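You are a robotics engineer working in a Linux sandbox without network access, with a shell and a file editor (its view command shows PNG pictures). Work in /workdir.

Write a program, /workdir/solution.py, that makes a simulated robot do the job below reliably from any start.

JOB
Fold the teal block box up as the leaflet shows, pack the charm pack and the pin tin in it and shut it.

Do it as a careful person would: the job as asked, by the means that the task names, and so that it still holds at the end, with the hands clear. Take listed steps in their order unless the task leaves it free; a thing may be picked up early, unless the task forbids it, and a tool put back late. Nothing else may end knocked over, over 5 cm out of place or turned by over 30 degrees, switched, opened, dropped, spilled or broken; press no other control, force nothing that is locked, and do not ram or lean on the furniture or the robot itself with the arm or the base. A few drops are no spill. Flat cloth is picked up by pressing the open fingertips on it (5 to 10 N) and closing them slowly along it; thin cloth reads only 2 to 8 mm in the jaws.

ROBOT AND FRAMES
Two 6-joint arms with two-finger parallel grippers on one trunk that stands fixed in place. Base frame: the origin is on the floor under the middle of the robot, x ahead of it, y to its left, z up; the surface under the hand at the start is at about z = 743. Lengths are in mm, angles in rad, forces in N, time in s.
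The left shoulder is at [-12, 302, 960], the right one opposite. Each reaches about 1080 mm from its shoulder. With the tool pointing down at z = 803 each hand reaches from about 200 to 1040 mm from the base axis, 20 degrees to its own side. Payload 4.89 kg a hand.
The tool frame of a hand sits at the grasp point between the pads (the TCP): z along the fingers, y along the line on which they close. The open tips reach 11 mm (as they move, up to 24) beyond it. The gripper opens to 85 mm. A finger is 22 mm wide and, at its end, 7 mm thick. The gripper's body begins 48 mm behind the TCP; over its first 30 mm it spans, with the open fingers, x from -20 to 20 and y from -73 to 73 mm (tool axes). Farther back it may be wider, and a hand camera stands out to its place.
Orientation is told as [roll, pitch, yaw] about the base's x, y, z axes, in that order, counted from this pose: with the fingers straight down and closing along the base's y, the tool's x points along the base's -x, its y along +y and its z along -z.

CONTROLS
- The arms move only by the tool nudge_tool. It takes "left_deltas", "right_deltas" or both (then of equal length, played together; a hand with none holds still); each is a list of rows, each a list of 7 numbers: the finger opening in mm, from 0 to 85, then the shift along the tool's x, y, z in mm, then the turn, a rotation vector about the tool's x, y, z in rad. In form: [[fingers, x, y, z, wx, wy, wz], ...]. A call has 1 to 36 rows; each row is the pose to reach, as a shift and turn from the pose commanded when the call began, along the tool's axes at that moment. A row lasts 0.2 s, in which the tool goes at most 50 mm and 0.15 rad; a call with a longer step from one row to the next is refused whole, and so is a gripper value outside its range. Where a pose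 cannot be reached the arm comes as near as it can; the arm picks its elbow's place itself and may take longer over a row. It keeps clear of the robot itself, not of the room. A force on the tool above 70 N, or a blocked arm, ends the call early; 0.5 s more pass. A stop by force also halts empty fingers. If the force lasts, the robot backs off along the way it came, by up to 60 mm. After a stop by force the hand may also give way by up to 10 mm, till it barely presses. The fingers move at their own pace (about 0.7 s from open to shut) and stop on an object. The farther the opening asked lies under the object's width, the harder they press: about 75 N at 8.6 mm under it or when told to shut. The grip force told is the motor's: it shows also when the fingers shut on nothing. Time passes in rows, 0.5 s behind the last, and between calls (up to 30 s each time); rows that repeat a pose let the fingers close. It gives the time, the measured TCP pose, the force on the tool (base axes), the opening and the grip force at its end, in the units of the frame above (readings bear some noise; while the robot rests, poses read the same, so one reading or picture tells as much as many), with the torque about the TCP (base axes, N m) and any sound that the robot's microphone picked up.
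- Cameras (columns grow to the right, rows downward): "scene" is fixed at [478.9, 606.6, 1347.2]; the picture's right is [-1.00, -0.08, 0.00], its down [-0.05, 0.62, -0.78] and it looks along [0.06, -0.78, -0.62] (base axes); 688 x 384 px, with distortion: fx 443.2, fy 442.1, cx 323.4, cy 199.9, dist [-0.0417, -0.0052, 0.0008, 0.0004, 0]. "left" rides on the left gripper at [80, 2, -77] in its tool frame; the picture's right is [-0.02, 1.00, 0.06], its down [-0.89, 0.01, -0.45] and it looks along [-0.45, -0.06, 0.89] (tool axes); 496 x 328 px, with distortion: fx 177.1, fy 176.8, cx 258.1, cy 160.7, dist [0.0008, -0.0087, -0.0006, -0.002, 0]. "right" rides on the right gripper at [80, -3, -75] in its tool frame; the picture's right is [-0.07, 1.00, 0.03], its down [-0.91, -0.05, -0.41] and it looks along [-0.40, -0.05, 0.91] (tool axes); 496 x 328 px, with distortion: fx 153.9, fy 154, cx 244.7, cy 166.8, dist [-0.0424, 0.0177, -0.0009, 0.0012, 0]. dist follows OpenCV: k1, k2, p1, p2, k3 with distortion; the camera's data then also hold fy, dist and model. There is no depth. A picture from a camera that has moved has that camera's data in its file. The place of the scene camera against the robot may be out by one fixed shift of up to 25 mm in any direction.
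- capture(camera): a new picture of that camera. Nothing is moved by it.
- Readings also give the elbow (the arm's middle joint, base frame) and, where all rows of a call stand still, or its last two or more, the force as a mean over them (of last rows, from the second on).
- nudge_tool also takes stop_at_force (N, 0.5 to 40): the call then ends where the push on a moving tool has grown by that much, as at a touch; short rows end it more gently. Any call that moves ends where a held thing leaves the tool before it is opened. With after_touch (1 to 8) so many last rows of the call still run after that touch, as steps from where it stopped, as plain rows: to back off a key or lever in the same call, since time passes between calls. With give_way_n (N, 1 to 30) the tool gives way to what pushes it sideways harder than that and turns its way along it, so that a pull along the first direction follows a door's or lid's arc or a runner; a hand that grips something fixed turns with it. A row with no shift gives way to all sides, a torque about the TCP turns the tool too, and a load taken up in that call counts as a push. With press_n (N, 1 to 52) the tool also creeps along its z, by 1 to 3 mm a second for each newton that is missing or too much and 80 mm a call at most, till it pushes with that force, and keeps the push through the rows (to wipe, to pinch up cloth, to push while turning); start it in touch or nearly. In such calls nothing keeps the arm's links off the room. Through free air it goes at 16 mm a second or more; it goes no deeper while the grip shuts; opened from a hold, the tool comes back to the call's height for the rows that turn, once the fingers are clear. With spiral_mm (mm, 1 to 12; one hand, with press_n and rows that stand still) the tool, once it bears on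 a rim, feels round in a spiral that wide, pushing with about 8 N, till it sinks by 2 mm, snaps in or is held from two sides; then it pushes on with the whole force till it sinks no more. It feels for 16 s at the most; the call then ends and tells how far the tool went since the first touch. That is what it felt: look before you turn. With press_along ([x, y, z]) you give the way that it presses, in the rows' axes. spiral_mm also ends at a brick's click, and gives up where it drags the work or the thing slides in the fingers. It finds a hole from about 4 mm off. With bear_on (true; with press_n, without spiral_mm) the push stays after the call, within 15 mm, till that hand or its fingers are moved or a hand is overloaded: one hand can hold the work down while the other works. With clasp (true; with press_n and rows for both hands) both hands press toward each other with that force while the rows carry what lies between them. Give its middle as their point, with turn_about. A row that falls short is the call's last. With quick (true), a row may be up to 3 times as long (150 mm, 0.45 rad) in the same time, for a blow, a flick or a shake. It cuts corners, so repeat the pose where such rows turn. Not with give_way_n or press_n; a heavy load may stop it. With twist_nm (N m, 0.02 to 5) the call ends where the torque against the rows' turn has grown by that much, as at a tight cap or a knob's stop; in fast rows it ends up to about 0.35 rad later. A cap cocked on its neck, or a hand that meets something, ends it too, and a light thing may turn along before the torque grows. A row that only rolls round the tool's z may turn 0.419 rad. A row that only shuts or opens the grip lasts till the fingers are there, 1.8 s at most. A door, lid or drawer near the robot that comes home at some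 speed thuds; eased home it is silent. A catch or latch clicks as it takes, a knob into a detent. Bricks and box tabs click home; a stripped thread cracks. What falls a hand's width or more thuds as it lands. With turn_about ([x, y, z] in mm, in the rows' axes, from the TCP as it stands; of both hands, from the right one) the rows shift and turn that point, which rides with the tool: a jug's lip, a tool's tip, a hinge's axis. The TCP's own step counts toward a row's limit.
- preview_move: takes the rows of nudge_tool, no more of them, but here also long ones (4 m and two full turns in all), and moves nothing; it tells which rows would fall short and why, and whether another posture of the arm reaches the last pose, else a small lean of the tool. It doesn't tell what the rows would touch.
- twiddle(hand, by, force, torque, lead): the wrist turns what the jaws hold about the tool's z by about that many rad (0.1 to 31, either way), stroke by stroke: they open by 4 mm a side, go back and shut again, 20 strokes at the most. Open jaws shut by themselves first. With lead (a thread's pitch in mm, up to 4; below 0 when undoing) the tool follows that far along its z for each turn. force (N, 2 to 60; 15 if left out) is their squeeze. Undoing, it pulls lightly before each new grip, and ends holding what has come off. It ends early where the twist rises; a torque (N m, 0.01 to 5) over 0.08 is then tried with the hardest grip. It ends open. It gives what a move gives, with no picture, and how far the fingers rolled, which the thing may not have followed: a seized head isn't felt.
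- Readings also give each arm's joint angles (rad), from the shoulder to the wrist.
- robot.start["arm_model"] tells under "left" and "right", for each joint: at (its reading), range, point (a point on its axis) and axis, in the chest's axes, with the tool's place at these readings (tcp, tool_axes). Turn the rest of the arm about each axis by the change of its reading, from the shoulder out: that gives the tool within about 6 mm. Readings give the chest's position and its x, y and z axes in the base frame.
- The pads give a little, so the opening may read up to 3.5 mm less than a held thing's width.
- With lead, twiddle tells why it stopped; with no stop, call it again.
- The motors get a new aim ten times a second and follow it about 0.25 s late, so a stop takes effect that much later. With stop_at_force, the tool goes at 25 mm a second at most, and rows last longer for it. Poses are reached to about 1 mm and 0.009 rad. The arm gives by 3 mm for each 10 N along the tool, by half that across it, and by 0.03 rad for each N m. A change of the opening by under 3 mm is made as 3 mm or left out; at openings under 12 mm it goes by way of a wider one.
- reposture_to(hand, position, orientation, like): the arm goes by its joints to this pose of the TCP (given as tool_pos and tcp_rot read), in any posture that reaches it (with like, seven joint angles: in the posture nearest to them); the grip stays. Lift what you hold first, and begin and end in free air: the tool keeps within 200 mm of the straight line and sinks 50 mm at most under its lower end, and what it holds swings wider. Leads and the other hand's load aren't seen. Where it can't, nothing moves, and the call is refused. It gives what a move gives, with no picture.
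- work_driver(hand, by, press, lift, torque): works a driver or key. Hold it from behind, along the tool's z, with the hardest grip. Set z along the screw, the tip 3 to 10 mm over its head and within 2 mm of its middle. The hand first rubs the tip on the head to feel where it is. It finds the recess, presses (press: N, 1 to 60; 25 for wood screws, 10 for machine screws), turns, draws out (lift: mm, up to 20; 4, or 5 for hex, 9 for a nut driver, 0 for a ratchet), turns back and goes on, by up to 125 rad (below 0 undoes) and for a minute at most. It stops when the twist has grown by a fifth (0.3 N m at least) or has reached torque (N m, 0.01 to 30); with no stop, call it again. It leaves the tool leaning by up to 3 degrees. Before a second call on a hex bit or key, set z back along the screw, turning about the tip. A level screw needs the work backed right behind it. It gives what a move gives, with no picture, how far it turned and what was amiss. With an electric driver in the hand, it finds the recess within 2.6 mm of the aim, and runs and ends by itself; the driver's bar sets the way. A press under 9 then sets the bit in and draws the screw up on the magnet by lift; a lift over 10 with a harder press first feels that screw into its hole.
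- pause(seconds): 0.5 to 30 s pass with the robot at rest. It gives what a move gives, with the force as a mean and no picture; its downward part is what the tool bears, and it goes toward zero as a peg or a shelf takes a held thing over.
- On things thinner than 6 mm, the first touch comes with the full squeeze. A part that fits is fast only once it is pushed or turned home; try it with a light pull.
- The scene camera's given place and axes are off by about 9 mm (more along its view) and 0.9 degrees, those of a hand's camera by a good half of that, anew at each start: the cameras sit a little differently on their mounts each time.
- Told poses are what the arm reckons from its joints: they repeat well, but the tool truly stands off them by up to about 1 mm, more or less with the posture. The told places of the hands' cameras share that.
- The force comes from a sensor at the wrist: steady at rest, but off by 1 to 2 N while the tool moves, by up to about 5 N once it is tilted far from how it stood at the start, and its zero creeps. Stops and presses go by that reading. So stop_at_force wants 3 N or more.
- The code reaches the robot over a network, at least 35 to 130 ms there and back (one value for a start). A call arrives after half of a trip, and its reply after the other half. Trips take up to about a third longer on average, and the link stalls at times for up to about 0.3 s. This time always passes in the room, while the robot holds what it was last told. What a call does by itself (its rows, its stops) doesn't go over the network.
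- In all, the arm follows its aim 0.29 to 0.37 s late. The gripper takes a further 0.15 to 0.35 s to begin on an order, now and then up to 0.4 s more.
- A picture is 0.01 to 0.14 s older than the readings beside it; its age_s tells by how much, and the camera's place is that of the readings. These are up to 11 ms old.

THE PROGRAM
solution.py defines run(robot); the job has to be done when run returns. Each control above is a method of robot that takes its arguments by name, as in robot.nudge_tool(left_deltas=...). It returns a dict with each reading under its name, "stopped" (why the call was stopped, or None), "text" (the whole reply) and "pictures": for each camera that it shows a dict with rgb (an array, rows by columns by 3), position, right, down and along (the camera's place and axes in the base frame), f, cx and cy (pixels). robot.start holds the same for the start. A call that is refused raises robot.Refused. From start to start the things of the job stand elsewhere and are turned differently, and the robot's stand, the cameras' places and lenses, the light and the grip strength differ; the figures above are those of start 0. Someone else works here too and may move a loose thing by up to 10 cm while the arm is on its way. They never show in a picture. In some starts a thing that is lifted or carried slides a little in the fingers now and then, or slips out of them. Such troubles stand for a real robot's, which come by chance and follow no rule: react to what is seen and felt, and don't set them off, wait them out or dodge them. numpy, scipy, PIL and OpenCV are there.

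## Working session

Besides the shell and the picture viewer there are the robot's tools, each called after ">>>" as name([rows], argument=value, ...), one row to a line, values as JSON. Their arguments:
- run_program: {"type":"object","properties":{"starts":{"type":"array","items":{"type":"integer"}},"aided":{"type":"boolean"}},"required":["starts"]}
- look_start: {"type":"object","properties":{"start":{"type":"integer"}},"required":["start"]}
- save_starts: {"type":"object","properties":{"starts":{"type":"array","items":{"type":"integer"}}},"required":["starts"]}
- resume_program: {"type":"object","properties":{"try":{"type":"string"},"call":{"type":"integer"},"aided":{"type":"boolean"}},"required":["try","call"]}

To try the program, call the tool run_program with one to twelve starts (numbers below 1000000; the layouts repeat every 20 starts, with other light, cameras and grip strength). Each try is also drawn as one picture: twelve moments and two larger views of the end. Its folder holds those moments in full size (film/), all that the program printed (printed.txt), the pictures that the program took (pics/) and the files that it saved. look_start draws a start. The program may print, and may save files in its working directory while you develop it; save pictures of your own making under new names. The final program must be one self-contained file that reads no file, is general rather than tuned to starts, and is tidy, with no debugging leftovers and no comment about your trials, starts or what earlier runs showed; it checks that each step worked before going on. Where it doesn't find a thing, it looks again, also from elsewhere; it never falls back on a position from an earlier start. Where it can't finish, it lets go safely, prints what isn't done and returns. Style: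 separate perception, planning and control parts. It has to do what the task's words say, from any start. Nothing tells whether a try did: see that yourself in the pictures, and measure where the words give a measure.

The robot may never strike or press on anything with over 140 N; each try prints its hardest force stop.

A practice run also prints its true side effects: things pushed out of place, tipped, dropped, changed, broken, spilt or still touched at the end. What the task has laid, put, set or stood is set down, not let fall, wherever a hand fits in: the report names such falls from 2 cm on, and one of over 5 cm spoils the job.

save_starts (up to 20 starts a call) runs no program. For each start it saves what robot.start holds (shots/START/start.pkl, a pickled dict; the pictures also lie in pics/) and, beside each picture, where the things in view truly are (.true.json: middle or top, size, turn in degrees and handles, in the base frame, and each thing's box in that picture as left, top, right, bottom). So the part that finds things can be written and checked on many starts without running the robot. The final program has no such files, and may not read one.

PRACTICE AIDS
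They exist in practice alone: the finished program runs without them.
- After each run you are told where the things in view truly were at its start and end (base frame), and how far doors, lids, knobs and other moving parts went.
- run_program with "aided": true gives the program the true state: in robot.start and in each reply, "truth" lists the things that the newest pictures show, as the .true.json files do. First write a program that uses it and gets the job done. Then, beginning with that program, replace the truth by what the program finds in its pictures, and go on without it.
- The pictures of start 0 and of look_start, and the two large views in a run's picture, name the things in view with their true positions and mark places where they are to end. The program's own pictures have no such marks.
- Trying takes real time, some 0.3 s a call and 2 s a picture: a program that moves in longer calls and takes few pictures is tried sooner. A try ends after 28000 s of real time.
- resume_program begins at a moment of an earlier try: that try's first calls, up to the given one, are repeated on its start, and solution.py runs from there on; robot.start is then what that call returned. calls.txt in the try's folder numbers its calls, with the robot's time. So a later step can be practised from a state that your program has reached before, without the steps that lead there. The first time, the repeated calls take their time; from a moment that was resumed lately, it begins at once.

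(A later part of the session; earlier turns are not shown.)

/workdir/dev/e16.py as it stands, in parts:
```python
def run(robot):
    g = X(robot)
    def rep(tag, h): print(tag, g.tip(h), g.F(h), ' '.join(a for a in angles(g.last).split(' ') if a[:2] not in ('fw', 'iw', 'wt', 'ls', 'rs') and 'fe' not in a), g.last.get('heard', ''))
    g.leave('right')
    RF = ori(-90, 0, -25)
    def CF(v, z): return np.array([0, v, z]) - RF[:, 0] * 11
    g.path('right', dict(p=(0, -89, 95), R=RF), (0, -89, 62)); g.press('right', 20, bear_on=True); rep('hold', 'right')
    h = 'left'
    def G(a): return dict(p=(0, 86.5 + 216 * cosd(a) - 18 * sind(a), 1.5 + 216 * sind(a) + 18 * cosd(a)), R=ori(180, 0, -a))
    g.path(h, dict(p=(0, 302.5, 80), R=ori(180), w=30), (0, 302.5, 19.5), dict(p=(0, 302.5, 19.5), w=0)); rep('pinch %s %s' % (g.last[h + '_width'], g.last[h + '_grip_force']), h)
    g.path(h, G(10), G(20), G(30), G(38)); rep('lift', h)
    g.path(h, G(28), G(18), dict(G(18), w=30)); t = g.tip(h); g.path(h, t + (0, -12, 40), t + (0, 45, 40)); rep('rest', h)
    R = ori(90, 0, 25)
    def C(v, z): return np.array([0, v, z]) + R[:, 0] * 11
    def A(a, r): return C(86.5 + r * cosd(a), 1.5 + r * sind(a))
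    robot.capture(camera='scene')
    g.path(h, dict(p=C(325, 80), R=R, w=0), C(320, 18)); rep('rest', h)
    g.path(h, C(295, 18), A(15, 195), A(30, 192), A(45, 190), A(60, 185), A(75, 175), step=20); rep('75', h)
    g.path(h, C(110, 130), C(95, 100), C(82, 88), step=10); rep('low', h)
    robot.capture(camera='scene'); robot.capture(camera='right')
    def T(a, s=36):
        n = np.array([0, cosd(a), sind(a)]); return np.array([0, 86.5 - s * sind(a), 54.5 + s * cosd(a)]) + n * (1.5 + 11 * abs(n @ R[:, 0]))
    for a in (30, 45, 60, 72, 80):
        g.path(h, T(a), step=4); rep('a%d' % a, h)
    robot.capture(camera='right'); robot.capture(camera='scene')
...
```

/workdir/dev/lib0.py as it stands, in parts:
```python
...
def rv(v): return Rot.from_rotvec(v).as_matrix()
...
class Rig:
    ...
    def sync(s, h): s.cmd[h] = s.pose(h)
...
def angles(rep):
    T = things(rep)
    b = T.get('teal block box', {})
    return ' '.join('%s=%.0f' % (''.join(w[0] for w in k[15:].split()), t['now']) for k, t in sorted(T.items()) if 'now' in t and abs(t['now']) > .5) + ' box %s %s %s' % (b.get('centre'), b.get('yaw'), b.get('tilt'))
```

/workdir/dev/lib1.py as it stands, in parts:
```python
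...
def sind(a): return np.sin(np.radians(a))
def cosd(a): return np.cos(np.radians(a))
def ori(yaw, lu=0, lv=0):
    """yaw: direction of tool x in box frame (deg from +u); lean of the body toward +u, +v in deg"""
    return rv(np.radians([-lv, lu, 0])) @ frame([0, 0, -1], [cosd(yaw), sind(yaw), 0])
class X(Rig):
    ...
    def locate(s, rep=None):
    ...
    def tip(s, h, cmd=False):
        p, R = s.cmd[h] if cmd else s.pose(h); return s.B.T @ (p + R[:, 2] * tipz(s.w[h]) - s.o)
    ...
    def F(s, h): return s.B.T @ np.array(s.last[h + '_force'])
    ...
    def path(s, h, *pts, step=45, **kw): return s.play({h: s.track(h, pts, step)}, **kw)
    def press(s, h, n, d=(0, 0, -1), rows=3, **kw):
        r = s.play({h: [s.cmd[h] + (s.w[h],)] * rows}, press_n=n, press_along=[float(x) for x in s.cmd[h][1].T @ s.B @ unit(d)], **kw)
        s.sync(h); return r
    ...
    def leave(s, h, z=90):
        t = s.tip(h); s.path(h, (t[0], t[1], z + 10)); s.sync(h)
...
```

>>> resume_program(try="018_start2", call=121, aided=true)

```text
start 2: the program ran to its end; ended at 287 s after 32 calls; force stops 0; side effects: none; picture: runs/020_start2/film.png
truly, at the start (base frame, mm): teal block box middle [627.0, 39.0, 746.0], turned 6.0 degrees; charm pack middle [602.0, -243.0, 754.0], turned -57.0 degrees; teal block box inside top [627.0, 41.0, 748.0], turned 6.0 degrees; pin tin middle [761.0, -264.0, 756.0], turned 27.0 degrees; teal block box left back ear middle [507.0, 139.0, 746.0], turned to 0.0 degrees (shut 90.0, open 0.0); teal block box back wall middle [614.0, 152.0, 746.0], turned to -0.0 degrees (shut 90.0, open 0.0); teal block box left side middle [520.0, 27.0, 746.0], turned to -0.0 degrees (shut 90.0, open 0.0); teal block box left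 lid wing middle [505.0, 252.0, 746.0], turned to 0.0 degrees (shut 90.0, open 0.0); teal block box lid middle [602.0, 259.0, 746.0], turned to 0.0 degrees (shut 90.0, open 0.0); purple-edged project board middle [629.0, 41.0, 740.0], turned -85.0 degrees; teal block box right back ear middle [722.0, 163.0, 746.0], turned to 0.0 degrees (shut 90.0, open 0.0); teal block box right lid wing middle [699.0, 274.0, 746.0], turned to 0.0 degrees (shut 90.0, open 0.0); teal block box right side middle [735.0, 52.0, 746.0], turned to -0.0 degrees (shut 90.0, open 0.0); teal block box left front ear middle [532.0, -84.0, 746.0], turned to -0.0 degrees (shut 90.0, open 0.0); teal block box lid flap middle [591.0, 362.0, 746.0], turned to 0.0 degrees (shut 90.0, open 0.0); teal block box front wall middle [640.0, -73.0, 746.0], turned to -0.0 degrees (shut 90.0, open 0.0)
truly, at the end (base frame, mm): teal block box middle [625.0, 3.0, 746.0], turned 5.0 degrees; charm pack middle [603.0, -243.0, 754.0], turned -57.0 degrees; teal block box inside top [625.0, 5.0, 748.0], turned 5.0 degrees; teal block box left back ear middle [565.0, 89.0, 774.0], turned to 76.7 degrees (shut 90.0, open 0.0); teal block box right back ear middle [671.0, 95.0, 774.0], turned to 80.7 degrees (shut 90.0, open 0.0); teal block box back wall middle [616.0, 116.0, 746.0], turned to -0.7 degrees (shut 90.0, open 0.0); teal block box wall top middle [632.0, -80.0, 799.0], turned to 86.2 degrees (shut 90.0, open 0.0); purple-edged project board middle [631.0, 41.0, 740.0], turned -85.0 degrees; teal block box front wall middle [632.0, -83.0, 773.0], turned to 89.5 degrees (shut 90.0, open 0.0); teal block box inner wall middle [631.0, -76.0, 773.0], turned to 93.0 degrees (shut 90.0, open 0.0); teal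 block box left side middle [543.0, -3.0, 773.0], turned to 89.0 degrees (shut 90.0, open 0.0); teal block box right side middle [707.0, 10.0, 773.0], turned to 89.1 degrees (shut 90.0, open 0.0); teal block box lid middle [607.0, 224.0, 751.0], turned to 4.1 degrees (shut 90.0, open 0.0); teal block box left lid wing middle [531.0, 220.0, 772.0], turned to 91.8 degrees (shut 90.0, open 0.0); teal block box right lid wing middle [683.0, 232.0, 772.0], turned to 92.0 degrees (shut 90.0, open 0.0); teal block box lid flap middle [601.0, 302.0, 778.0], turned to 92.3 degrees (shut 90.0, open 0.0)
truly, parts that move: teal block box left back ear turns from 90 (shut) to 0 (open) degrees: 0 at the start, 0 to 76.7 on the way, 76.7 at the end; teal block box back wall turns from 90 (shut) to 0 (open) degrees: -0 at the start, -1.9 to 14.3 on the way, -0.7 at the end; teal block box left side turns from 90 (shut) to 0 (open) degrees: -0 at the start, -0 to 89.1 on the way, 89 at the end; teal block box left lid wing turns from 90 (shut) to 0 (open) degrees: 0 at the start, 0 to 91.9 on the way, 91.8 at the end; teal block box lid turns from 90 (shut) to 0 (open) degrees: 0 at the start, 0 to 26 on the way, 4.1 at the end; teal block box right back ear turns from 90 (shut) to 0 (open) degrees: 0 at the start, 0 to 80.7 on the way, 80.7 at the end; teal block box right lid wing turns from 90 (shut) to 0 (open) degrees: 0 at the start, 0 to 92.1 on the way, 92 at the end; teal block box right side turns from 90 (shut) to 0 (open) degrees: -0 at the start, -0 to 89.1 on the way, 89.1 at the end
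-5.4 -0.9 19.7] lbe=77 llw=92 lf=92 rbe=81 rlw=92 box [624.0, 3.0, 746.0] 4.0 0 
pinch 2.8 69.0 [  0.9 302.5  19.1] [ 0.6 -0.8 -0.1] lbe=77 llw=92 lf=90 rbe=81 rlw=92 box [624.0, 3.0, 746.0] 4.0 0 
lift [  0.4 246.1 148.9] [-3.2  2.  -0.5] bw=14 lbe=77 llw=92 l=26 lf=85 rbe=81 rlw=92 box [624.0, 3.0, 750.0] 5.0 2 
rest [  0.6 332.1 125. ] [-0.1  0.5 -0.2] bw=-2 lbe=77 llw=92 l=4 lf=87 rbe=81 rlw=92 box [624.0, 3.0, 747.0] 5.0 0 
rest [  0.8 330.5  12.9] [ 1.9 -0.1  0.8] bw=-2 lbe=77 llw=92 l=4 lf=87 rbe=81 rlw=92 box [625.0, 3.0, 747.0] 5.0 0 
75 [  0.6 142.1 165.6] [1.8 0.6 0.5] bw=-2 lbe=77 llw=92 l=6 lf=92 rbe=81 rlw=92 box [625.0, 3.0, 747.0] 5.0 0 
low [ 0.7 92.2 83.1] [ 2.  -0.1  0.4] bw=-2 lbe=77 llw=92 l=6 lf=92 rbe=81 rlw=92 box [625.0, 3.0, 747.0] 5.0 0 
a30 [ 0.6 75.6 88.9] [2.2 0.1 1. ] bw=-2 lbe=77 llw=92 l=6 lf=92 rbe=81 rlw=92 box [625.0, 3.0, 747.0] 5.0 0 
a45 [ 0.7 65.1 83.6] [1.4 0.6 1. ] bw=-2 lbe=77 llw=92 l=6 lf=92 rbe=81 rlw=92 box [625.0, 3.0, 747.0] 5.0 0 
a60 [ 1.4 56.7 74.1] [1.4 0.5 0.8] bw=-2 lbe=77 llw=92 l=6 lf=92 rbe=81 rlw=92 box [625.0, 3.0, 747.0] 5.0 0 
a72 [ 0.2 54.  67.5] [1.4 0.8 0.9] bw=-2 lbe=77 llw=92 l=6 lf=92 rbe=81 rlw=92 box [625.0, 3.0, 747.0] 5.0 0 
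a80 [ 0.8 52.3 65.2] [1.7 0.1 1.6] bw=-2 lbe=77 llw=92 l=6 lf=92 rbe=81 rlw=92 box [625.0, 3.0, 747.0] 5.0 0 
off [  -0.1 -104.3   59.8] [ 0.4  0.3 -1.4] bw=-1 lbe=77 llw=92 l=4 lf=92 rbe=81 rlw=92 box [625.0, 3.0, 746.0] 5.0 0 
tuck [ -0.6 -80.   65.4] [ 0.1  0.1 -0.6] bw=-1 lbe=77 llw=92 l=4 lf=92 rbe=81 rlw=92 box [625.0, 3.0, 746.0] 5.0 0 
a88 [ 0.3 51.  60.9] [2.4 0.1 0.8] bw=-1 lbe=77 llw=92 l=4 lf=92 rbe=81 rlw=92 box [625.0, 3.0, 746.0] 5.0 0 
over [ -0.4 -55.3 114.9] [ 0.   0.2 -0.7] bw=-1 lbe=77 llw=92 l=4 lf=92 rbe=81 rlw=92 box [625.0, 3.0, 746.0] 5.0 0 
press [ -0.6 -54.9  70.1] [ 0.1  0.4 -0.1] bw=-1 lbe=77 llw=92 l=4 lf=92 rbe=81 rlw=92 box [625.0, 3.0, 746.0] 5.0 0 
press [ -0.6 -54.8  60.5] [ 0.5  0.6 -0.7] bw=-1 lbe=77 llw=92 l=4 lf=92 rbe=81 rlw=92 box [625.0, 3.0, 746.0] 5.0 0 
press [ -0.7 -54.8  54.7] [ 0.1  0.1 -0.6] bw=-1 lbe=77 llw=92 l=4 lf=92 rbe=81 rlw=92 box [625.0, 3.0, 746.0] 5.0 0 
Boff [  0.2  90.1 104.4] [ 2.2 -0.1 -0.3] bw=-1 lbe=77 llw=92 l=4 lf=92 rbe=81 rlw=92 box [625.0, 3.0, 746.0] 5.0 0 
Foff [  -1.  -110.4  155.2] [ 0.3 -0.  -0.9] bw=-1 lbe=77 llw=92 l=4 lf=92 rbe=81 rlw=92 box [625.0, 3.0, 746.0] 5.0 0 
later [  -1.  -110.   155.1] [ 0.3 -0.  -0.6] bw=-1 lbe=77 llw=92 l=4 lf=92 rbe=81 rlw=92 box [625.0, 3.0, 746.0] 5.0 0
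```

```bash
cd /workdir && python3 - <<'EOF'
s=open('dev/e16.py').read()
s=s.replace("R=ori(180, 0, -a))","R=ori(180, 0, -a * .8))")
s=s.replace("g.path(h, G(10), G(20), G(30), G(38)); rep('lift', h)","g.path(h, G(10), G(20), G(30), G(40), G(50)); rep('lift', h)")
s=s.replace("g.path(h, G(28), G(18), dict(G(18), w=30)); t = g.tip(h); g.path(h, t + (0, -12, 40), t + (0, 45, 40)); rep('rest', h)","g.path(h, dict(G(50), w=40)); t = g.tip(h); g.path(h, t + (0, -12, 15)); rep('rest', h)")
s=s.replace("g.path(h, dict(p=C(325, 80), R=R, w=0), C(320, 18)); rep('rest', h)","g.path(h, dict(p=C(325, 170), R=R, w=0), C(320, 18)); rep('rest', h)")
s=s.replace("g.press('right', 20,","g.press('right', 28,")
open('dev/e16.py','w').write(s)
EOF
cat dev/lib0.py dev/lib1.py dev/e16.py > solution.py
```

```text
(no output)
```

>>> resume_program(try="018_start2", call=121, aided=true)

```text
start 2: the program ran to its end; ended at 286 s after 32 calls; force stops 0; side effects: kit lid is still touched; picture: runs/021_start2/film.png
truly, at the start (base frame, mm): teal block box middle [627.0, 39.0, 746.0], turned 6.0 degrees; charm pack middle [602.0, -243.0, 754.0], turned -57.0 degrees; teal block box inside top [627.0, 41.0, 748.0], turned 6.0 degrees; pin tin middle [761.0, -264.0, 756.0], turned 27.0 degrees; teal block box left back ear middle [507.0, 139.0, 746.0], turned to 0.0 degrees (shut 90.0, open 0.0); teal block box back wall middle [614.0, 152.0, 746.0], turned to -0.0 degrees (shut 90.0, open 0.0); teal block box left side middle [520.0, 27.0, 746.0], turned to -0.0 degrees (shut 90.0, open 0.0); teal block box left lid wing middle [505.0, 252.0, 746.0], turned to 0.0 degrees (shut 90.0, open 0.0); teal block box lid middle [602.0, 259.0, 746.0], turned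 to 0.0 degrees (shut 90.0, open 0.0); purple-edged project board middle [629.0, 41.0, 740.0], turned -85.0 degrees; teal block box right back ear middle [722.0, 163.0, 746.0], turned to 0.0 degrees (shut 90.0, open 0.0); teal block box right lid wing middle [699.0, 274.0, 746.0], turned to 0.0 degrees (shut 90.0, open 0.0); teal block box right side middle [735.0, 52.0, 746.0], turned to -0.0 degrees (shut 90.0, open 0.0); teal block box left front ear middle [532.0, -84.0, 746.0], turned to -0.0 degrees (shut 90.0, open 0.0); teal block box lid flap middle [591.0, 362.0, 746.0], turned to 0.0 degrees (shut 90.0, open 0.0); teal block box front wall middle [640.0, -73.0, 746.0], turned to -0.0 degrees (shut 90.0, open 0.0)
truly, at the end (base frame, mm): teal block box middle [626.0, -1.0, 746.0], turned 4.0 degrees; charm pack middle [603.0, -243.0, 754.0], turned -57.0 degrees; teal block box inside top [626.0, 0.0, 748.0], turned 4.0 degrees; teal block box lid middle [619.0, 94.0, 832.0], turned to 103.6 degrees (shut 90.0, open 0.0); teal block box lid flap middle [624.0, 32.0, 894.0], turned to 79.8 degrees (shut 90.0, open 0.0); teal block box left lid wing middle [548.0, 70.0, 825.0], turned to 102.2 degrees (shut 90.0, open 0.0); teal block box right lid wing middle [693.0, 81.0, 825.0], turned to 102.3 degrees (shut 90.0, open 0.0); teal block box back wall middle [618.0, 110.0, 754.0], turned to 16.9 degrees (shut 90.0, open 0.0); teal block box left back ear middle [556.0, 52.0, 773.0], turned to 147.5 degrees (shut 90.0, open 0.0); teal block box wall top middle [633.0, -85.0, 799.0], turned to 86.2 degrees (shut 90.0, open 0.0); teal block box right back ear middle [688.0, 62.0, 773.0], turned to 147.3 degrees (shut 90.0, open 0.0); purple-edged project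 board middle [631.0, 41.0, 740.0], turned -85.0 degrees; teal block box front wall middle [633.0, -88.0, 773.0], turned to 89.5 degrees (shut 90.0, open 0.0); teal block box left side middle [544.0, -8.0, 773.0], turned to 89.1 degrees (shut 90.0, open 0.0); teal block box right side middle [708.0, 5.0, 773.0], turned to 89.1 degrees (shut 90.0, open 0.0); block box leaflet middle [921.0, 97.0, 868.0], turned -86.0 degrees
truly, parts that move: teal block box left back ear turns from 90 (shut) to 0 (open) degrees: 0 at the start, 0 to 171.5 on the way, 147.5 at the end; teal block box back wall turns from 90 (shut) to 0 (open) degrees: -0 at the start, -1.5 to 29.3 on the way, 16.9 at the end; teal block box left side turns from 90 (shut) to 0 (open) degrees: -0 at the start, -0 to 89.1 on the way, 89.1 at the end; teal block box left lid wing turns from 90 (shut) to 0 (open) degrees: 0 at the start, 0 to 104.4 on the way, 102.2 at the end; teal block box lid turns from 90 (shut) to 0 (open) degrees: 0 at the start, 0 to 125.9 on the way, 103.6 at the end; teal block box right back ear turns from 90 (shut) to 0 (open) degrees: 0 at the start, 0 to 171.7 on the way, 147.3 at the end; teal block box right lid wing turns from 90 (shut) to 0 (open) degrees: 0 at the start, 0 to 104 on the way, 102.3 at the end; teal block box right side turns from 90 (shut) to 0 (open) degrees: -0 at the start, -0 to 89.1 on the way, 89.1 at the end
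 302.6  19.3] [ 0.4 -0.3  0.4] lbe=77 llw=92 lf=90 rbe=81 rlw=92 box [624.0, 3.0, 746.0] 4.0 0 
lift [  0.6 212.  178.8] [-0.1  0.8 -0.9] bw=14 lbe=77 llw=92 l=40 lf=72 rbe=81 rlw=92 box [624.0, 3.0, 751.0] 4.0 3 
rest [ -0.1 200.3 193.9] [-0.8 -0.2 -1.7] bw=-1 lbe=77 llw=92 l=9 lf=78 rbe=81 rlw=92 box [625.0, 3.0, 747.0] 5.0 0 
rest [  0.6 330.4  13.3] [1.5 0.5 1.2] bw=-1 lbe=77 llw=92 l=9 lf=78 rbe=81 rlw=92 box [625.0, 3.0, 747.0] 5.0 0 
75 [  0.6 141.9 165.6] [ 1.6  0.6 -0.3] bw=14 lbe=77 llw=92 l=77 lf=80 rbe=81 rlw=92 box [626.0, 0.0, 746.0] 4.0 0 
low [ 0.3 93.2 83.4] [0.2 0.9 2.1] bw=6 lbe=154 llw=104 l=118 lf=80 rbe=154 rlw=104 box [626.0, 0.0, 746.0] 4.0 0 
a30 [ 0.3 76.  89.7] [1.5 1.1 0.4] bw=13 lbe=161 llw=104 l=118 lf=80 rbe=161 rlw=104 box [626.0, 0.0, 746.0] 4.0 0 
a45 [ 0.3 65.1 83.6] [1.6 1.2 1.2] bw=13 lbe=165 llw=104 l=125 lf=80 rbe=165 rlw=104 box [626.0, 0.0, 746.0] 4.0 0 
a60 [ 1.2 56.2 77.2] [0.  0.3 5.6] bw=19 lbe=167 llw=104 l=126 lf=80 rbe=168 rlw=104 box [626.0, 0.0, 746.0] 4.0 0 
a72 [ 1.3 53.  71.3] [ 2.3 -0.4  7.2] bw=24 lbe=169 llw=104 l=126 lf=80 rbe=170 rlw=104 box [626.0, 0.0, 746.0] 4.0 0 
a80 [ 1.4 51.2 68.2] [ 0.2 -0.5  7.1] bw=27 lbe=170 llw=104 l=126 lf=80 rbe=171 rlw=104 box [626.0, 0.0, 746.0] 4.0 0 
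off [  -0.9 -103.7   56.5] [ 0.7  0.5 -1.2] bw=28 lbe=171 llw=104 l=126 lf=80 rbe=171 rlw=104 box [626.0, 0.0, 746.0] 4.0 0 
tuck [  0.1 -80.3  66. ] [ 0.5 -0.3 -1. ] bw=28 lbe=171 llw=104 l=126 lf=80 rbe=171 rlw=104 box [626.0, 0.0, 746.0] 4.0 0 
a88 [ 2.  50.2 65.7] [ 0.4 -2.  10. ] bw=29 lbe=171 llw=104 l=126 lf=80 rbe=172 rlw=104 box [626.0, 0.0, 746.0] 4.0 0 
over [  0.5 -55.  115.1] [ 0.5 -0.  -0.7] bw=29 lbe=172 llw=104 l=126 lf=80 rbe=172 rlw=104 box [626.0, 0.0, 746.0] 4.0 0 
press [ -0.  -55.   70.1] [ 0.5  0.4 -0.9] bw=29 lbe=172 llw=104 l=126 lf=80 rbe=172 rlw=104 box [626.0, 0.0, 746.0] 4.0 0 
press [  0.3 -55.1  61.4] [ 0.6 -0.  -1.1] bw=29 lbe=172 llw=104 l=126 lf=80 rbe=172 rlw=104 box [626.0, 1.0, 746.0] 4.0 0 
press [  0.2 -55.3  55.1] [-0.2  0.2 -0.5] bw=29 lbe=172 llw=104 l=126 lf=80 rbe=172 rlw=104 box [626.0, 1.0, 746.0] 4.0 0 
Boff [  0.9  89.5 104.8] [2.1 0.8 2.1] bw=17 lbe=148 llw=102 l=104 lf=80 rbe=148 rlw=102 box [626.0, -1.0, 746.0] 4.0 0 
Foff [   0.6 -110.5  155.5] [ 0.5  0.7 -0.8] bw=17 lbe=148 llw=102 l=104 lf=80 rbe=147 rlw=102 box [626.0, -1.0, 746.0] 4.0 0 
later [   0.6 -110.1  155.4] [ 0.4  0.9 -0.8] bw=17 lbe=148 llw=102 l=104 lf=80 rbe=147 rlw=102 box [626.0, -1.0, 746.0] 4.0 0
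```

```bash
cd /workdir
cat > dev/e17.py <<'EOF'
def run(robot):
    g = X(robot)
    def rep(tag, h): print(tag, g.tip(h), g.F(h), ' '.join(a for a in angles(g.last).split(' ') if a[:2] not in ('fw', 'iw', 'wt', 'ls', 'rs', 'rl', 'rb') and 'fe' not in a), g.last.get('heard', ''))
    g.leave('right')
    RF = ori(-90, 0, -30)
    g.path('right', dict(p=(0, -20, 95), R=RF), (0, -10, 14)); g.press('right', 28, bear_on=True); rep('hold', 'right')
    h = 'left'
    def G(a, up=0):
        Q = rv([np.radians(a), 0, 0]); R = ori(90, 0, 40)
        return dict(p=np.array([-77, 86.5, 1.5]) + Q @ (np.array([0, 112, 17]) - R[:, 2] * up), R=Q @ R)
    g.path(h, dict(G(0, 70), w=30), G(0), dict(G(0), w=0)); rep('pinch %s' % g.last[h + '_width'], h)
    g.path(h, *[G(a) for a in range(6, 73, 6)]); rep('lift', h)
    g.path(h, *[G(a) for a in (64, 56, 48, 42)], dict(G(42), w=30), G(42, 60)); rep('rest', h)
    g.leave('right')
    g.path('right', (0, -74, 95), (0, -74, 66)); g.press('right', 25, bear_on=True); rep('hold', 'right')
    def K(a, lean, along=12):
        R = ori(180, 0, lean); c = np.array([0, 86.5 + 53 * cosd(a), 1.5 + 53 * sind(a)])
        return dict(p=c + R[:, 2] * along + np.array([0, cosd(lean), -sind(lean)]) * 14, R=R)
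    g.path(h, (-60, 200, 230), dict(p=(0, 320, 200), R=ori(180, 0, 30), w=0), (0, 320, 60), (0, 250, 25), K(30, 30)); rep('under', h)
    g.path(h, *[K(a, 30) for a in (45, 60, 75, 90)], step=10); rep('wall', h)
    robot.capture(camera='scene'); robot.capture(camera='right')
    for l in (10, -5, -15, -25, -32):
        g.path(h, K(90, l + 5), K(90, l)); rep('lean %d' % l, h)
    robot.capture(camera='right'); robot.capture(camera='scene')
    for a in (86, 82, 78):
        g.path(h, K(a, -32)); rep('ease %d' % a, h)
EOF
cat dev/lib0.py dev/lib1.py dev/e17.py > solution.py
```

```text
(no output)
```

>>> resume_program(try="018_start2", call=121, aided=true)

```text
start 2: the program ran to its end; ended at 275 s after 23 calls; force stops 0; side effects: kit lid is still touched; picture: runs/022_start2/film.png
truly, at the start (base frame, mm): teal block box middle [627.0, 39.0, 746.0], turned 6.0 degrees; charm pack middle [602.0, -243.0, 754.0], turned -57.0 degrees; teal block box inside top [627.0, 41.0, 748.0], turned 6.0 degrees; pin tin middle [761.0, -264.0, 756.0], turned 27.0 degrees; teal block box left back ear middle [507.0, 139.0, 746.0], turned to 0.0 degrees (shut 90.0, open 0.0); teal block box back wall middle [614.0, 152.0, 746.0], turned to -0.0 degrees (shut 90.0, open 0.0); teal block box left side middle [520.0, 27.0, 746.0], turned to -0.0 degrees (shut 90.0, open 0.0); teal block box left lid wing middle [505.0, 252.0, 746.0], turned to 0.0 degrees (shut 90.0, open 0.0); teal block box lid middle [602.0, 259.0, 746.0], turned to 0.0 degrees (shut 90.0, open 0.0); purple-edged project board middle [629.0, 41.0, 740.0], turned -85.0 degrees; teal block box right back ear middle [722.0, 163.0, 746.0], turned to 0.0 degrees (shut 90.0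, open 0.0); teal block box right lid wing middle [699.0, 274.0, 746.0], turned to 0.0 degrees (shut 90.0, open 0.0); teal block box right side middle [735.0, 52.0, 746.0], turned to -0.0 degrees (shut 90.0, open 0.0); teal block box left front ear middle [532.0, -84.0, 746.0], turned to -0.0 degrees (shut 90.0, open 0.0); teal block box lid flap middle [591.0, 362.0, 746.0], turned to 0.0 degrees (shut 90.0, open 0.0); teal block box front wall middle [640.0, -73.0, 746.0], turned to -0.0 degrees (shut 90.0, open 0.0)
truly, at the end (base frame, mm): teal block box middle [635.0, -113.0, 746.0], turned 6.0 degrees; charm pack middle [603.0, -244.0, 754.0], turned -58.0 degrees; teal block box inside top [635.0, -112.0, 748.0], turned 6.0 degrees; teal block box back wall middle [625.0, -15.0, 770.0], turned to 62.5 degrees (shut 90.0, open 0.0); teal block box left back ear middle [574.0, -35.0, 773.0], turned to 87.3 degrees (shut 90.0, open 0.0); teal block box right back ear middle [679.0, -24.0, 773.0], turned to 87.3 degrees (shut 90.0, open 0.0); teal block box left side middle [553.0, -122.0, 773.0], turned to 88.3 degrees (shut 90.0, open 0.0); teal block box right side middle [717.0, -105.0, 773.0], turned to 88.4 degrees (shut 90.0, open 0.0); purple-edged project board middle [631.0, 41.0, 740.0], turned -85.0 degrees; teal block box lid middle [625.0, -14.0, 874.0], turned to 35.5 degrees (shut 90.0, open 0.0); teal block box inner wall middle [643.0, -193.0, 775.0], turned to 106.0 degrees (shut 90.0, open 0.0); teal block box wall top middle [643.0, -196.0, 800.0], turned to 72.9 degrees (shut 90.0, open 0.0); teal block box left lid wing middle [550.0, -43.0, 874.0], turned to 89.0 degrees (shut 90.0, open 0.0); teal block box right lid wing middle [703.0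, -28.0, 874.0], turned to 92.1 degrees (shut 90.0, open 0.0); teal block box lid flap middle [628.0, -47.0, 951.0], turned to 92.3 degrees (shut 90.0, open 0.0); block box leaflet middle [921.0, 97.0, 868.0], turned -86.0 degrees
truly, parts that move: teal block box left back ear turns from 90 (shut) to 0 (open) degrees: 0 at the start, 0 to 87.3 on the way, 87.3 at the end; teal block box back wall turns from 90 (shut) to 0 (open) degrees: -0 at the start, -0.1 to 63.7 on the way, 62.5 at the end; teal block box left side turns from 90 (shut) to 0 (open) degrees: -0 at the start, -0 to 89.1 on the way, 88.3 at the end; teal block box left lid wing turns from 90 (shut) to 0 (open) degrees: 0 at the start, 0 to 91.9 on the way, 89 at the end; teal block box lid turns from 90 (shut) to 0 (open) degrees: 0 at the start, -0.1 to 37.5 on the way, 35.5 at the end; teal block box right back ear turns from 90 (shut) to 0 (open) degrees: 0 at the start, 0 to 87.3 on the way, 87.3 at the end; teal block box right lid wing turns from 90 (shut) to 0 (open) degrees: 0 at the start, 0 to 92.1 on the way, 92.1 at the end; teal block box right side turns from 90 (shut) to 0 (open) degrees: -0 at the start, -0 to 89 on the way, 88.4 at the end
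hold [ -0.5 -10.3   7.6] [-6.5 -0.5 25.8] lbe=77 llw=92 lf=92 box [624.0, 3.0, 746.0] 4.0 0 
pinch 2.8 [-76.1 198.2  18.2] [ 1.6 -0.2  0.8] lbe=77 llw=90 lf=92 box [624.0, 3.0, 746.0] 4.0 0 
lift [-76.1 105.2 110.9] [ 2.  -0.1 -9. ] bw=63 lbe=87 llw=89 l=9 lf=92 box [627.0, -2.0, 746.0] 5.0 0 
rest [-76.7 156.4 148.9] [ 0.6  0.3 -0.5] bw=18 lbe=87 llw=89 l=10 lf=92 box [627.0, -2.0, 746.0] 5.0 0 
hold [  0.5 -73.4  49.9] [0.3 1.9 5. ] bw=18 lbe=87 llw=89 l=10 lf=92 box [627.0, -2.0, 754.0] 5.0 5 
under [  0.7 138.7   9.5] [2.6 0.9 0.6] bw=29 lbe=87 llw=89 l=13 lf=92 box [628.0, -30.0, 763.0] 5.0 11 
wall [ 1.1 92.5 36. ] [2.  0.7 0.2] bw=30 lbe=87 llw=89 l=14 lf=92 box [630.0, -63.0, 771.0] 5.0 17 
lean 10 [ 1.  98.6 40. ] [1.1 0.6 0.3] bw=35 lbe=87 llw=89 l=18 lf=92 box [633.0, -88.0, 766.0] 5.0 13 
lean -5 [  0.2 101.5  42.8] [0.6 1.  0.1] bw=47 lbe=87 llw=89 l=25 lf=92 box [633.0, -97.0, 757.0] 5.0 7 
lean -15 [  0.4 102.9  46.7] [ 0.3  0.7 -0.3] bw=53 lbe=87 llw=89 l=28 lf=92 box [635.0, -113.0, 751.0] 6.0 3 
lean -25 [  0.4 104.6  49. ] [-0.4  0.3  0.9] bw=59 lbe=87 llw=89 l=34 lf=92 box [635.0, -113.0, 746.0] 6.0 0 
lean -32 [  0.3 104.3  51.4] [-0.1  1.4  0.4] bw=64 lbe=87 llw=89 l=38 lf=92 box [635.0, -113.0, 746.0] 6.0 0 
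ease 86 [  0.2 108.2  50.8] [-0.2  0.4  0.5] bw=63 lbe=87 llw=89 l=37 lf=92 box [635.0, -113.0, 746.0] 6.0 0 
ease 82 [  0.3 112.3  50.8] [-0.1  0.   0.4] bw=63 lbe=87 llw=89 l=36 lf=92 box [635.0, -113.0, 746.0] 6.0 0 
ease 78 [  0.4 115.7  50.2] [-0.   0.7  0. ] bw=62 lbe=87 llw=89 l=36 lf=92 box [635.0, -113.0, 746.0] 6.0 0
```

```bash
cd /workdir
cat > dev/e18.py <<'EOF'
def run(robot):
    g = X(robot)
    def rep(tag, h): print(tag, g.tip(h), g.F(h), ' '.join(a for a in angles(g.last).split(' ') if a[:2] not in ('fw', 'iw', 'ls', 'rs', 'rl', 'rb') and 'fe' not in a), g.last.get('heard', ''))
    g.leave('right')
    RF = ori(-90, 0, -40)
    g.path('right', dict(p=(0, -87.5, 95), R=RF), (0, -87.5, 60)); g.press('right', 25, bear_on=True); rep('hold', 'right')
    h = 'left'
    def G(a, up=0):
        Q = rv([np.radians(a), 0, 0]); R = ori(90, 0, 45)
        return dict(p=np.array([-77, 86.5, 1.5]) + Q @ (np.array([0, 108, 17]) - R[:, 2] * up), R=Q @ R)
    g.path(h, dict(G(0, 70), w=30), G(0), dict(G(0), w=0))
    g.path(h, *[G(a) for a in range(6, 49, 6)]); rep('lift', h)
    g.path(h, *[G(a) for a in range(54, 91, 6)]); rep('lift', h)
    g.path(h, *[G(a) for a in (82, 74, 66, 58, 50)], dict(G(50), w=30), G(50, 60)); rep('rest', h)
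    robot.capture(camera='right'); robot.capture(camera='left')
    g.path(h, (-60, 170, 250), dict(p=(0, 310, 220), R=ori(90, 0, 45), w=0)); g.locate()
    def K(a, lean, r=45, up=0):
        R = ori(90, 0, lean); c = np.array([0, 86.5 + r * cosd(a) + 1.5 * sind(a), 1.5 + r * sind(a) - 1.5 * cosd(a)])
        return dict(p=c + R[:, 0] * (11 - up), R=R)
    g.path(h, (0, 300, 60), (0, 200, 14), K(25, 45)); rep('under', h)
    g.path(h, *[K(a, 45) for a in (45, 60, 75, 92)], step=10); rep('wall', h)
    g.path(h, K(92, 45, 53), K(92, 45, 53, 13), step=4); rep('corner', h)
    def C(lean, v=86.5, dz=5):
        R = ori(90, 0, lean); return dict(p=np.array([0, v, 54.5 - dz]) - R[:, 2] * 2 - R[:, 0] * 3, R=R)
    g.path(h, C(45, 85), step=2); rep('press', h)
    g.path('right', (0, -110, 75)); g.sync('right'); rep('Foff', h)
    for l in (35, 25, 17):
        g.path(h, C(l + 4, 85), C(l, 85)); rep('lean %d' % l, h)
    robot.capture(camera='right')
    for v in (89, 93):
        g.path(h, C(15, v)); rep('ease %d' % v, h)
    for l in (8, 0):
        g.path(h, C(l, 93)); rep('lean %d' % l, h)
    robot.capture(camera='right'); robot.capture(camera='scene'); g.last = robot.pause(seconds=.5)
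EOF
cat dev/lib0.py dev/lib1.py dev/e18.py > solution.py
```

```text
(no output)
```

>>> resume_program(try="018_start2", call=121, aided=true)

```text
start 2: the program ran to its end; ended at 275 s after 26 calls; force stops 0; side effects: kit lid is still touched; picture: runs/023_start2/film.png
truly, at the start (base frame, mm): teal block box middle [627.0, 39.0, 746.0], turned 6.0 degrees; charm pack middle [602.0, -243.0, 754.0], turned -57.0 degrees; teal block box inside top [627.0, 41.0, 748.0], turned 6.0 degrees; pin tin middle [761.0, -264.0, 756.0], turned 27.0 degrees; teal block box left back ear middle [507.0, 139.0, 746.0], turned to 0.0 degrees (shut 90.0, open 0.0); teal block box back wall middle [614.0, 152.0, 746.0], turned to -0.0 degrees (shut 90.0, open 0.0); teal block box left side middle [520.0, 27.0, 746.0], turned to -0.0 degrees (shut 90.0, open 0.0); teal block box left lid wing middle [505.0, 252.0, 746.0], turned to 0.0 degrees (shut 90.0, open 0.0); teal block box lid middle [602.0, 259.0, 746.0], turned to 0.0 degrees (shut 90.0, open 0.0); purple-edged project board middle [629.0, 41.0, 740.0], turned -85.0 degrees; teal block box right back ear middle [722.0, 163.0, 746.0], turned to 0.0 degrees (shut 90.0, open 0.0); teal block box right lid wing middle [699.0, 274.0, 746.0], turned to 0.0 degrees (shut 90.0, open 0.0); teal block box right side middle [735.0, 52.0, 746.0], turned to -0.0 degrees (shut 90.0, open 0.0); teal block box left front ear middle [532.0, -84.0, 746.0], turned to -0.0 degrees (shut 90.0, open 0.0); teal block box lid flap middle [591.0, 362.0, 746.0], turned to 0.0 degrees (shut 90.0, open 0.0); teal block box front wall middle [640.0, -73.0, 746.0], turned to -0.0 degrees (shut 90.0, open 0.0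)
truly, at the end (base frame, mm): teal block box middle [628.0, -30.0, 746.0], turned 5.0 degrees; charm pack middle [603.0, -243.0, 754.0], turned -57.0 degrees; teal block box wall top middle [635.0, -113.0, 800.0], turned to 73.4 degrees (shut 90.0, open 0.0); teal block box inner wall middle [634.0, -109.0, 775.0], turned to 105.5 degrees (shut 90.0, open 0.0); teal block box front wall middle [635.0, -116.0, 773.0], turned to 89.7 degrees (shut 90.0, open 0.0); teal block box back wall middle [620.0, 65.0, 771.0], turned to 71.8 degrees (shut 90.0, open 0.0); teal block box lid middle [622.0, 45.0, 873.0], turned to 37.8 degrees (shut 90.0, open 0.0); teal block box left front ear middle [582.0, -117.0, 773.0], turned to 89.6 degrees (shut 90.0, open 0.0); teal block box left back ear middle [568.0, 49.0, 773.0], turned to 88.2 degrees (shut 90.0, open 0.0); teal block box right back ear middle [674.0, 56.0, 773.0], turned to 91.5 degrees (shut 90.0, open 0.0); purple-edged project board middle [631.0, 41.0, 740.0], turned -85.0 degrees; teal block box right lid wing middle [700.0, 31.0, 870.0], turned to 92.0 degrees (shut 90.0, open 0.0); teal block box left lid wing middle [547.0, 19.0, 870.0], turned to 89.4 degrees (shut 90.0, open 0.0); teal block box right side middle [710.0, -23.0, 773.0], turned to 88.5 degrees (shut 90.0, open 0.0); teal block box left side middle [546.0, -37.0, 773.0], turned to 88.5 degrees (shut 90.0, open 0.0); teal block box lid flap middle [626.0, -2.0, 942.0], turned to 92.3 degrees (shut 90.0, open 0.0)
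truly, parts that move: teal block box left back ear turns from 90 (shut) to 0 (open) degrees: 0 at the start, 0 to 113.9 on the way, 88.2 at the end; teal block box back wall turns from 90 (shut) to 0 (open) degrees: -0 at the start, -0.1 to 91.3 on the way, 71.8 at the end; teal block box left side turns from 90 (shut) to 0 (open) degrees: -0 at the start, -0 to 89.1 on the way, 88.5 at the end; teal block box left lid wing turns from 90 (shut) to 0 (open) degrees: 0 at the start, 0 to 91.9 on the way, 89.4 at the end; teal block box lid turns from 90 (shut) to 0 (open) degrees: 0 at the start, 0 to 37.8 on the way, 37.8 at the end; teal block box right back ear turns from 90 (shut) to 0 (open) degrees: 0 at the start, 0 to 114 on the way, 91.5 at the end; teal block box right lid wing turns from 90 (shut) to 0 (open) degrees: 0 at the start, 0 to 92.1 on the way, 92 at the end; teal block box right side turns from 90 (shut) to 0 (open) degrees: -0 at the start, -0 to 89.1 on the way, 88.5 at the end
hold [  0.7 -88.2  53.9] [-5.4 -1.9 25.8] lbe=77 llw=92 lf=92 box [624.0, 3.0, 746.0] 4.0 0 
lift [-77.7 154.5  93.3] [-4.  21.7  1.3] bw=17 lbe=77 llw=90 l=29 lf=92 box [624.0, 2.0, 755.0] 5.0 6 
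lift [-77.1  69.7 109. ] [-3.4  2.6 -4.2] bw=75 lbe=88 llw=89 l=20 lf=92 box [626.0, -1.0, 747.0] 6.0 1 
rest [-76.2 138.  154.9] [-0.  -0.2  0.2] bw=24 lbe=88 llw=90 l=20 lf=92 box [626.0, 0.0, 746.0] 5.0 0 
under [  0.7 136.3  10.9] [3.  0.2 0.3] bw=35 lbe=88 llw=89 l=29 lf=92 wt=73 box [626.0, 0.0, 746.0] 5.0 0 
wall [ 0.8 95.3 37.9] [ 3.1  3.5 -0.4] bw=90 lbe=90 llw=89 l=27 lf=92 wt=73 box [626.0, 0.0, 746.0] 5.0 0 
corner [ 0.8 90.  56. ] [ 1.  16.5  0.6] bw=91 lbe=96 llw=89 l=27 lf=92 wt=73 box [626.0, 0.0, 753.0] 5.0 5 
press [ 1.5 90.4 53.5] [ 0.7 19.2  2.2] bw=91 lbe=114 llw=89 l=27 lf=92 wt=73 box [626.0, 0.0, 752.0] 5.0 4 
Foff [ 1.2 83.8 52.3] [2.4 1.1 0.1] bw=67 lbe=89 llw=89 l=28 lf=92 wt=73 box [628.0, -28.0, 752.0] 5.0 4 
lean 35 [ 0.5 83.4 52.2] [3.  1.2 0.3] bw=66 lbe=88 llw=89 l=28 lf=92 wt=73 box [628.0, -30.0, 752.0] 5.0 4 
lean 25 [ 0.4 82.7 52.1] [1.5 1.6 0.2] bw=68 lbe=88 llw=89 l=28 lf=92 wt=73 box [628.0, -30.0, 751.0] 5.0 3 
lean 17 [ 0.7 82.4 52. ] [2.  1.9 1.4] bw=69 lbe=88 llw=89 l=28 lf=92 wt=73 box [628.0, -30.0, 751.0] 5.0 3 
ease 89 [ 0.8 86.1 51.9] [ 2.1 -0.3  0.4] bw=65 lbe=88 llw=89 l=29 lf=92 wt=73 box [628.0, -30.0, 751.0] 5.0 3 
ease 93 [ 0.7 90.3 51.7] [ 1.4 -0.4  0.5] bw=63 lbe=88 llw=89 l=29 lf=92 wt=73 box [628.0, -30.0, 751.0] 5.0 3 
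lean 8 [ 0.1 90.3 51.3] [2.1 0.7 0.8] bw=65 lbe=88 llw=89 l=36 lf=92 wt=73 box [628.0, -30.0, 750.0] 5.0 3 
lean 0 [-0.3 89.4 50.3] [0.9 1.  0.2] bw=72 lbe=88 llw=89 l=38 lf=92 wt=73 box [628.0, -30.0, 746.0] 5.0 0
```

```bash
cd /workdir
python3 - <<'EOF'
s=open('dev/e18.py').read()
s=s.replace("RF = ori(-90, 0, -40)","RF = ori(180, -35, 0)")
s=s.replace("dict(p=(0, -87.5, 95), R=RF), (0, -87.5, 60)); g.press('right', 25,","dict(p=(-83, -35, 100), R=RF), (-83, -35, 60)); g.press('right', 28,")
s=s.replace("np.array([-77, 86.5, 1.5]) +","np.array([77, 86.5, 1.5 + 2 * sind(a)]) +")
s=s.replace("g.path(h, (-60, 170, 250)","g.path(h, (60, 170, 250)")
s=s.replace("(45, 60, 75, 92)","(45, 60, 75, 86)").replace("K(92, 45, 53), K(92, 45, 53, 13)","K(86, 45, 53), K(86, 45, 53, 13)")
s=s.replace("C(45, 85), step=2","C(45, 87), step=2").replace("C(l + 4, 85), C(l, 85)","C(l + 4, 86), C(l, 86)")
s=s.replace("g.path('right', (0, -110, 75)); g.sync('right')","g.path('right', (-110, -35, 80)); g.sync('right')")
open('dev/e18.py','w').write(s)
EOF
cat dev/lib0.py dev/lib1.py dev/e18.py > solution.py
```

```text
(no output)
```

>>> resume_program(try="018_start2", call=121, aided=true)

```text
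start 2: the program ran to its end; ended at 278 s after 26 calls; force stops 0; side effects: kit lid is still touched; picture: runs/024_start2/film.png
truly, at the start (base frame, mm): teal block box middle [627.0, 39.0, 746.0], turned 6.0 degrees; charm pack middle [602.0, -243.0, 754.0], turned -57.0 degrees; teal block box inside top [627.0, 41.0, 748.0], turned 6.0 degrees; pin tin middle [761.0, -264.0, 756.0], turned 27.0 degrees; teal block box left back ear middle [507.0, 139.0, 746.0], turned to 0.0 degrees (shut 90.0, open 0.0); teal block box back wall middle [614.0, 152.0, 746.0], turned to -0.0 degrees (shut 90.0, open 0.0); teal block box left side middle [520.0, 27.0, 746.0], turned to -0.0 degrees (shut 90.0, open 0.0); teal block box left lid wing middle [505.0, 252.0, 746.0], turned to 0.0 degrees (shut 90.0, open 0.0); teal block box lid middle [602.0, 259.0, 746.0], turned to 0.0 degrees (shut 90.0, open 0.0); purple-edged project board middle [629.0, 41.0, 740.0], turned -85.0 degrees; teal block box right back ear middle [722.0, 163.0, 746.0], turned to 0.0 degrees (shut 90.0, open 0.0); teal block box right lid wing middle [699.0, 274.0, 746.0], turned to 0.0 degrees (shut 90.0, open 0.0); teal block box right side middle [735.0, 52.0, 746.0], turned to -0.0 degrees (shut 90.0, open 0.0); teal block box left front ear middle [532.0, -84.0, 746.0], turned to -0.0 degrees (shut 90.0, open 0.0); teal block box lid flap middle [591.0, 362.0, 746.0], turned to 0.0 degrees (shut 90.0, open 0.0); teal block box front wall middle [640.0, -73.0, 746.0], turned to -0.0 degrees (shut 90.0, open 0.0)
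truly, at the end (base frame, mm): teal block box middle [628.0, -51.0, 746.0], turned 2.0 degrees; charm pack middle [603.0, -243.0, 754.0], turned -57.0 degrees; pin tin middle [762.0, -264.0, 756.0], turned 27.0 degrees; teal block box back wall middle [625.0, 43.0, 772.0], turned to 72.6 degrees (shut 90.0, open 0.0); teal block box left side middle [546.0, -54.0, 773.0], turned to 89.9 degrees (shut 90.0, open 0.0); teal block box lid middle [625.0, 38.0, 877.0], turned to 26.4 degrees (shut 90.0, open 0.0); teal block box left lid wing middle [549.0, 15.0, 878.0], turned to 91.7 degrees (shut 90.0, open 0.0); teal block box right back ear middle [678.0, 33.0, 773.0], turned to 91.5 degrees (shut 90.0, open 0.0); teal block box left back ear middle [573.0, 31.0, 773.0], turned to 88.6 degrees (shut 90.0, open 0.0); purple-edged project board middle [631.0, 41.0, 740.0], turned -85.0 degrees; teal block box right lid wing middle [703.0, 20.0, 877.0], turned to 89.0 degrees (shut 90.0, open 0.0); teal block box lid flap middle [626.0, 4.0, 953.0], turned to 92.3 degrees (shut 90.0, open 0.0); teal block box wall top middle [631.0, -135.0, 800.0], turned to 77.2 degrees (shut 90.0, open 0.0); teal block box inner wall middle [631.0, -131.0, 774.0], turned to 101.9 degrees (shut 90.0, open 0.0); teal block box right side middle [710.0, -49.0, 773.0], turned to 88.5 degrees (shut 90.0, open 0.0); teal block box front wall middle [631.0, -138.0, 773.0], turned to 89.6 degrees (shut 90.0, open 0.0)
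truly, parts that move: teal block box left back ear turns from 90 (shut) to 0 (open) degrees: 0 at the start, 0 to 93.1 on the way, 88.6 at the end; teal block box back wall turns from 90 (shut) to 0 (open) degrees: -0 at the start, -0.1 to 90.6 on the way, 72.6 at the end; teal block box left side turns from 90 (shut) to 0 (open) degrees: -0 at the start, -0 to 90.6 on the way, 89.9 at the end; teal block box left lid wing turns from 90 (shut) to 0 (open) degrees: 0 at the start, 0 to 91.9 on the way, 91.7 at the end; teal block box lid turns from 90 (shut) to 0 (open) degrees: 0 at the start, 0 to 29.9 on the way, 26.4 at the end; teal block box right back ear turns from 90 (shut) to 0 (open) degrees: 0 at the start, 0 to 93.2 on the way, 91.5 at the end; teal block box right lid wing turns from 90 (shut) to 0 (open) degrees: 0 at the start, 0 to 92.1 on the way, 89 at the end; teal block box right side turns from 90 (shut) to 0 (open) degrees: -0 at the start, -0 to 89 on the way, 88.5 at the end
hold [-82.4 -35.4  54.1] [-1.9 -1.9 23. ] lbe=77 llw=92 lf=92 box [624.0, 3.0, 746.0] 4.0 0 
lift [ 82.5 150.1  95.4] [10.7  7.7 -4.7] bw=19 lbe=78 llw=92 l=30 lf=92 box [629.0, -2.0, 758.0] 1.0 9 
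lift [ 82.7  70.9 116.2] [10.2  3.9  3.1] bw=75 lbe=89 llw=92 l=16 lf=92 box [629.0, -3.0, 750.0] 1.0 3 
rest [ 77.4 138.3 156.8] [ 0.2  0.2 -0.3] bw=26 lbe=88 llw=92 l=16 lf=92 box [629.0, -2.0, 751.0] 1.0 4 
under [  0.8 136.6  11.2] [ 2.  -0.3  0.9] bw=41 lbe=88 llw=92 l=20 lf=92 wt=77 box [629.0, -1.0, 751.0] 1.0 4 
wall [  0.3 100.5  38.3] [2.4 3.1 0.5] bw=83 lbe=89 llw=92 l=17 wt=77 box [629.0, -1.0, 751.0] 1.0 4 
corner [ 1.1 93.  54.6] [ 3.8  7.3 -2. ] bw=90 lbe=90 llw=92 l=19 wt=77 box [630.0, -3.0, 756.0] 0.0 7 
press [ 2.6 92.  54.4] [ 7.  13.5  1.4] bw=91 lbe=93 llw=92 l=19 wt=77 box [631.0, -4.0, 756.0] -1.0 7 
Foff [ 0.8 86.8 52.2] [2.9 0.2 0.3] bw=50 lbe=88 llw=92 l=17 lf=92 wt=77 box [628.0, -51.0, 746.0] 2.0 0 
lean 35 [ 0.4 84.9 52.1] [2.4 0.3 0.5] bw=55 lbe=88 llw=92 l=20 lf=92 wt=77 box [628.0, -51.0, 746.0] 2.0 0 
lean 25 [ 0.2 84.5 51.6] [ 2.  -0.   0.9] bw=60 lbe=88 llw=92 l=22 lf=92 wt=77 box [628.0, -51.0, 746.0] 2.0 0 
lean 17 [ 0.2 84.1 51.6] [1.4 0.6 0.9] bw=64 lbe=88 llw=92 l=24 lf=92 wt=77 box [628.0, -51.0, 746.0] 2.0 0 
ease 89 [ 0.9 86.7 51.9] [1.  0.5 0.8] bw=65 lbe=88 llw=92 l=24 lf=92 wt=77 box [628.0, -51.0, 746.0] 2.0 0 
ease 93 [ 0.2 90.9 51.8] [ 1.4 -0.   0.4] bw=64 lbe=88 llw=92 l=24 lf=92 wt=77 box [628.0, -51.0, 746.0] 2.0 0 
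lean 8 [ 0.5 90.7 51.7] [1.5 0.7 0.9] bw=68 lbe=88 llw=92 l=25 lf=92 wt=77 box [628.0, -51.0, 746.0] 2.0 0 
lean 0 [-0.1 90.1 50.5] [ 0.7  1.  -0.3] bw=72 lbe=89 llw=92 l=26 lf=92 wt=77 box [628.0, -51.0, 746.0] 2.0 0
```

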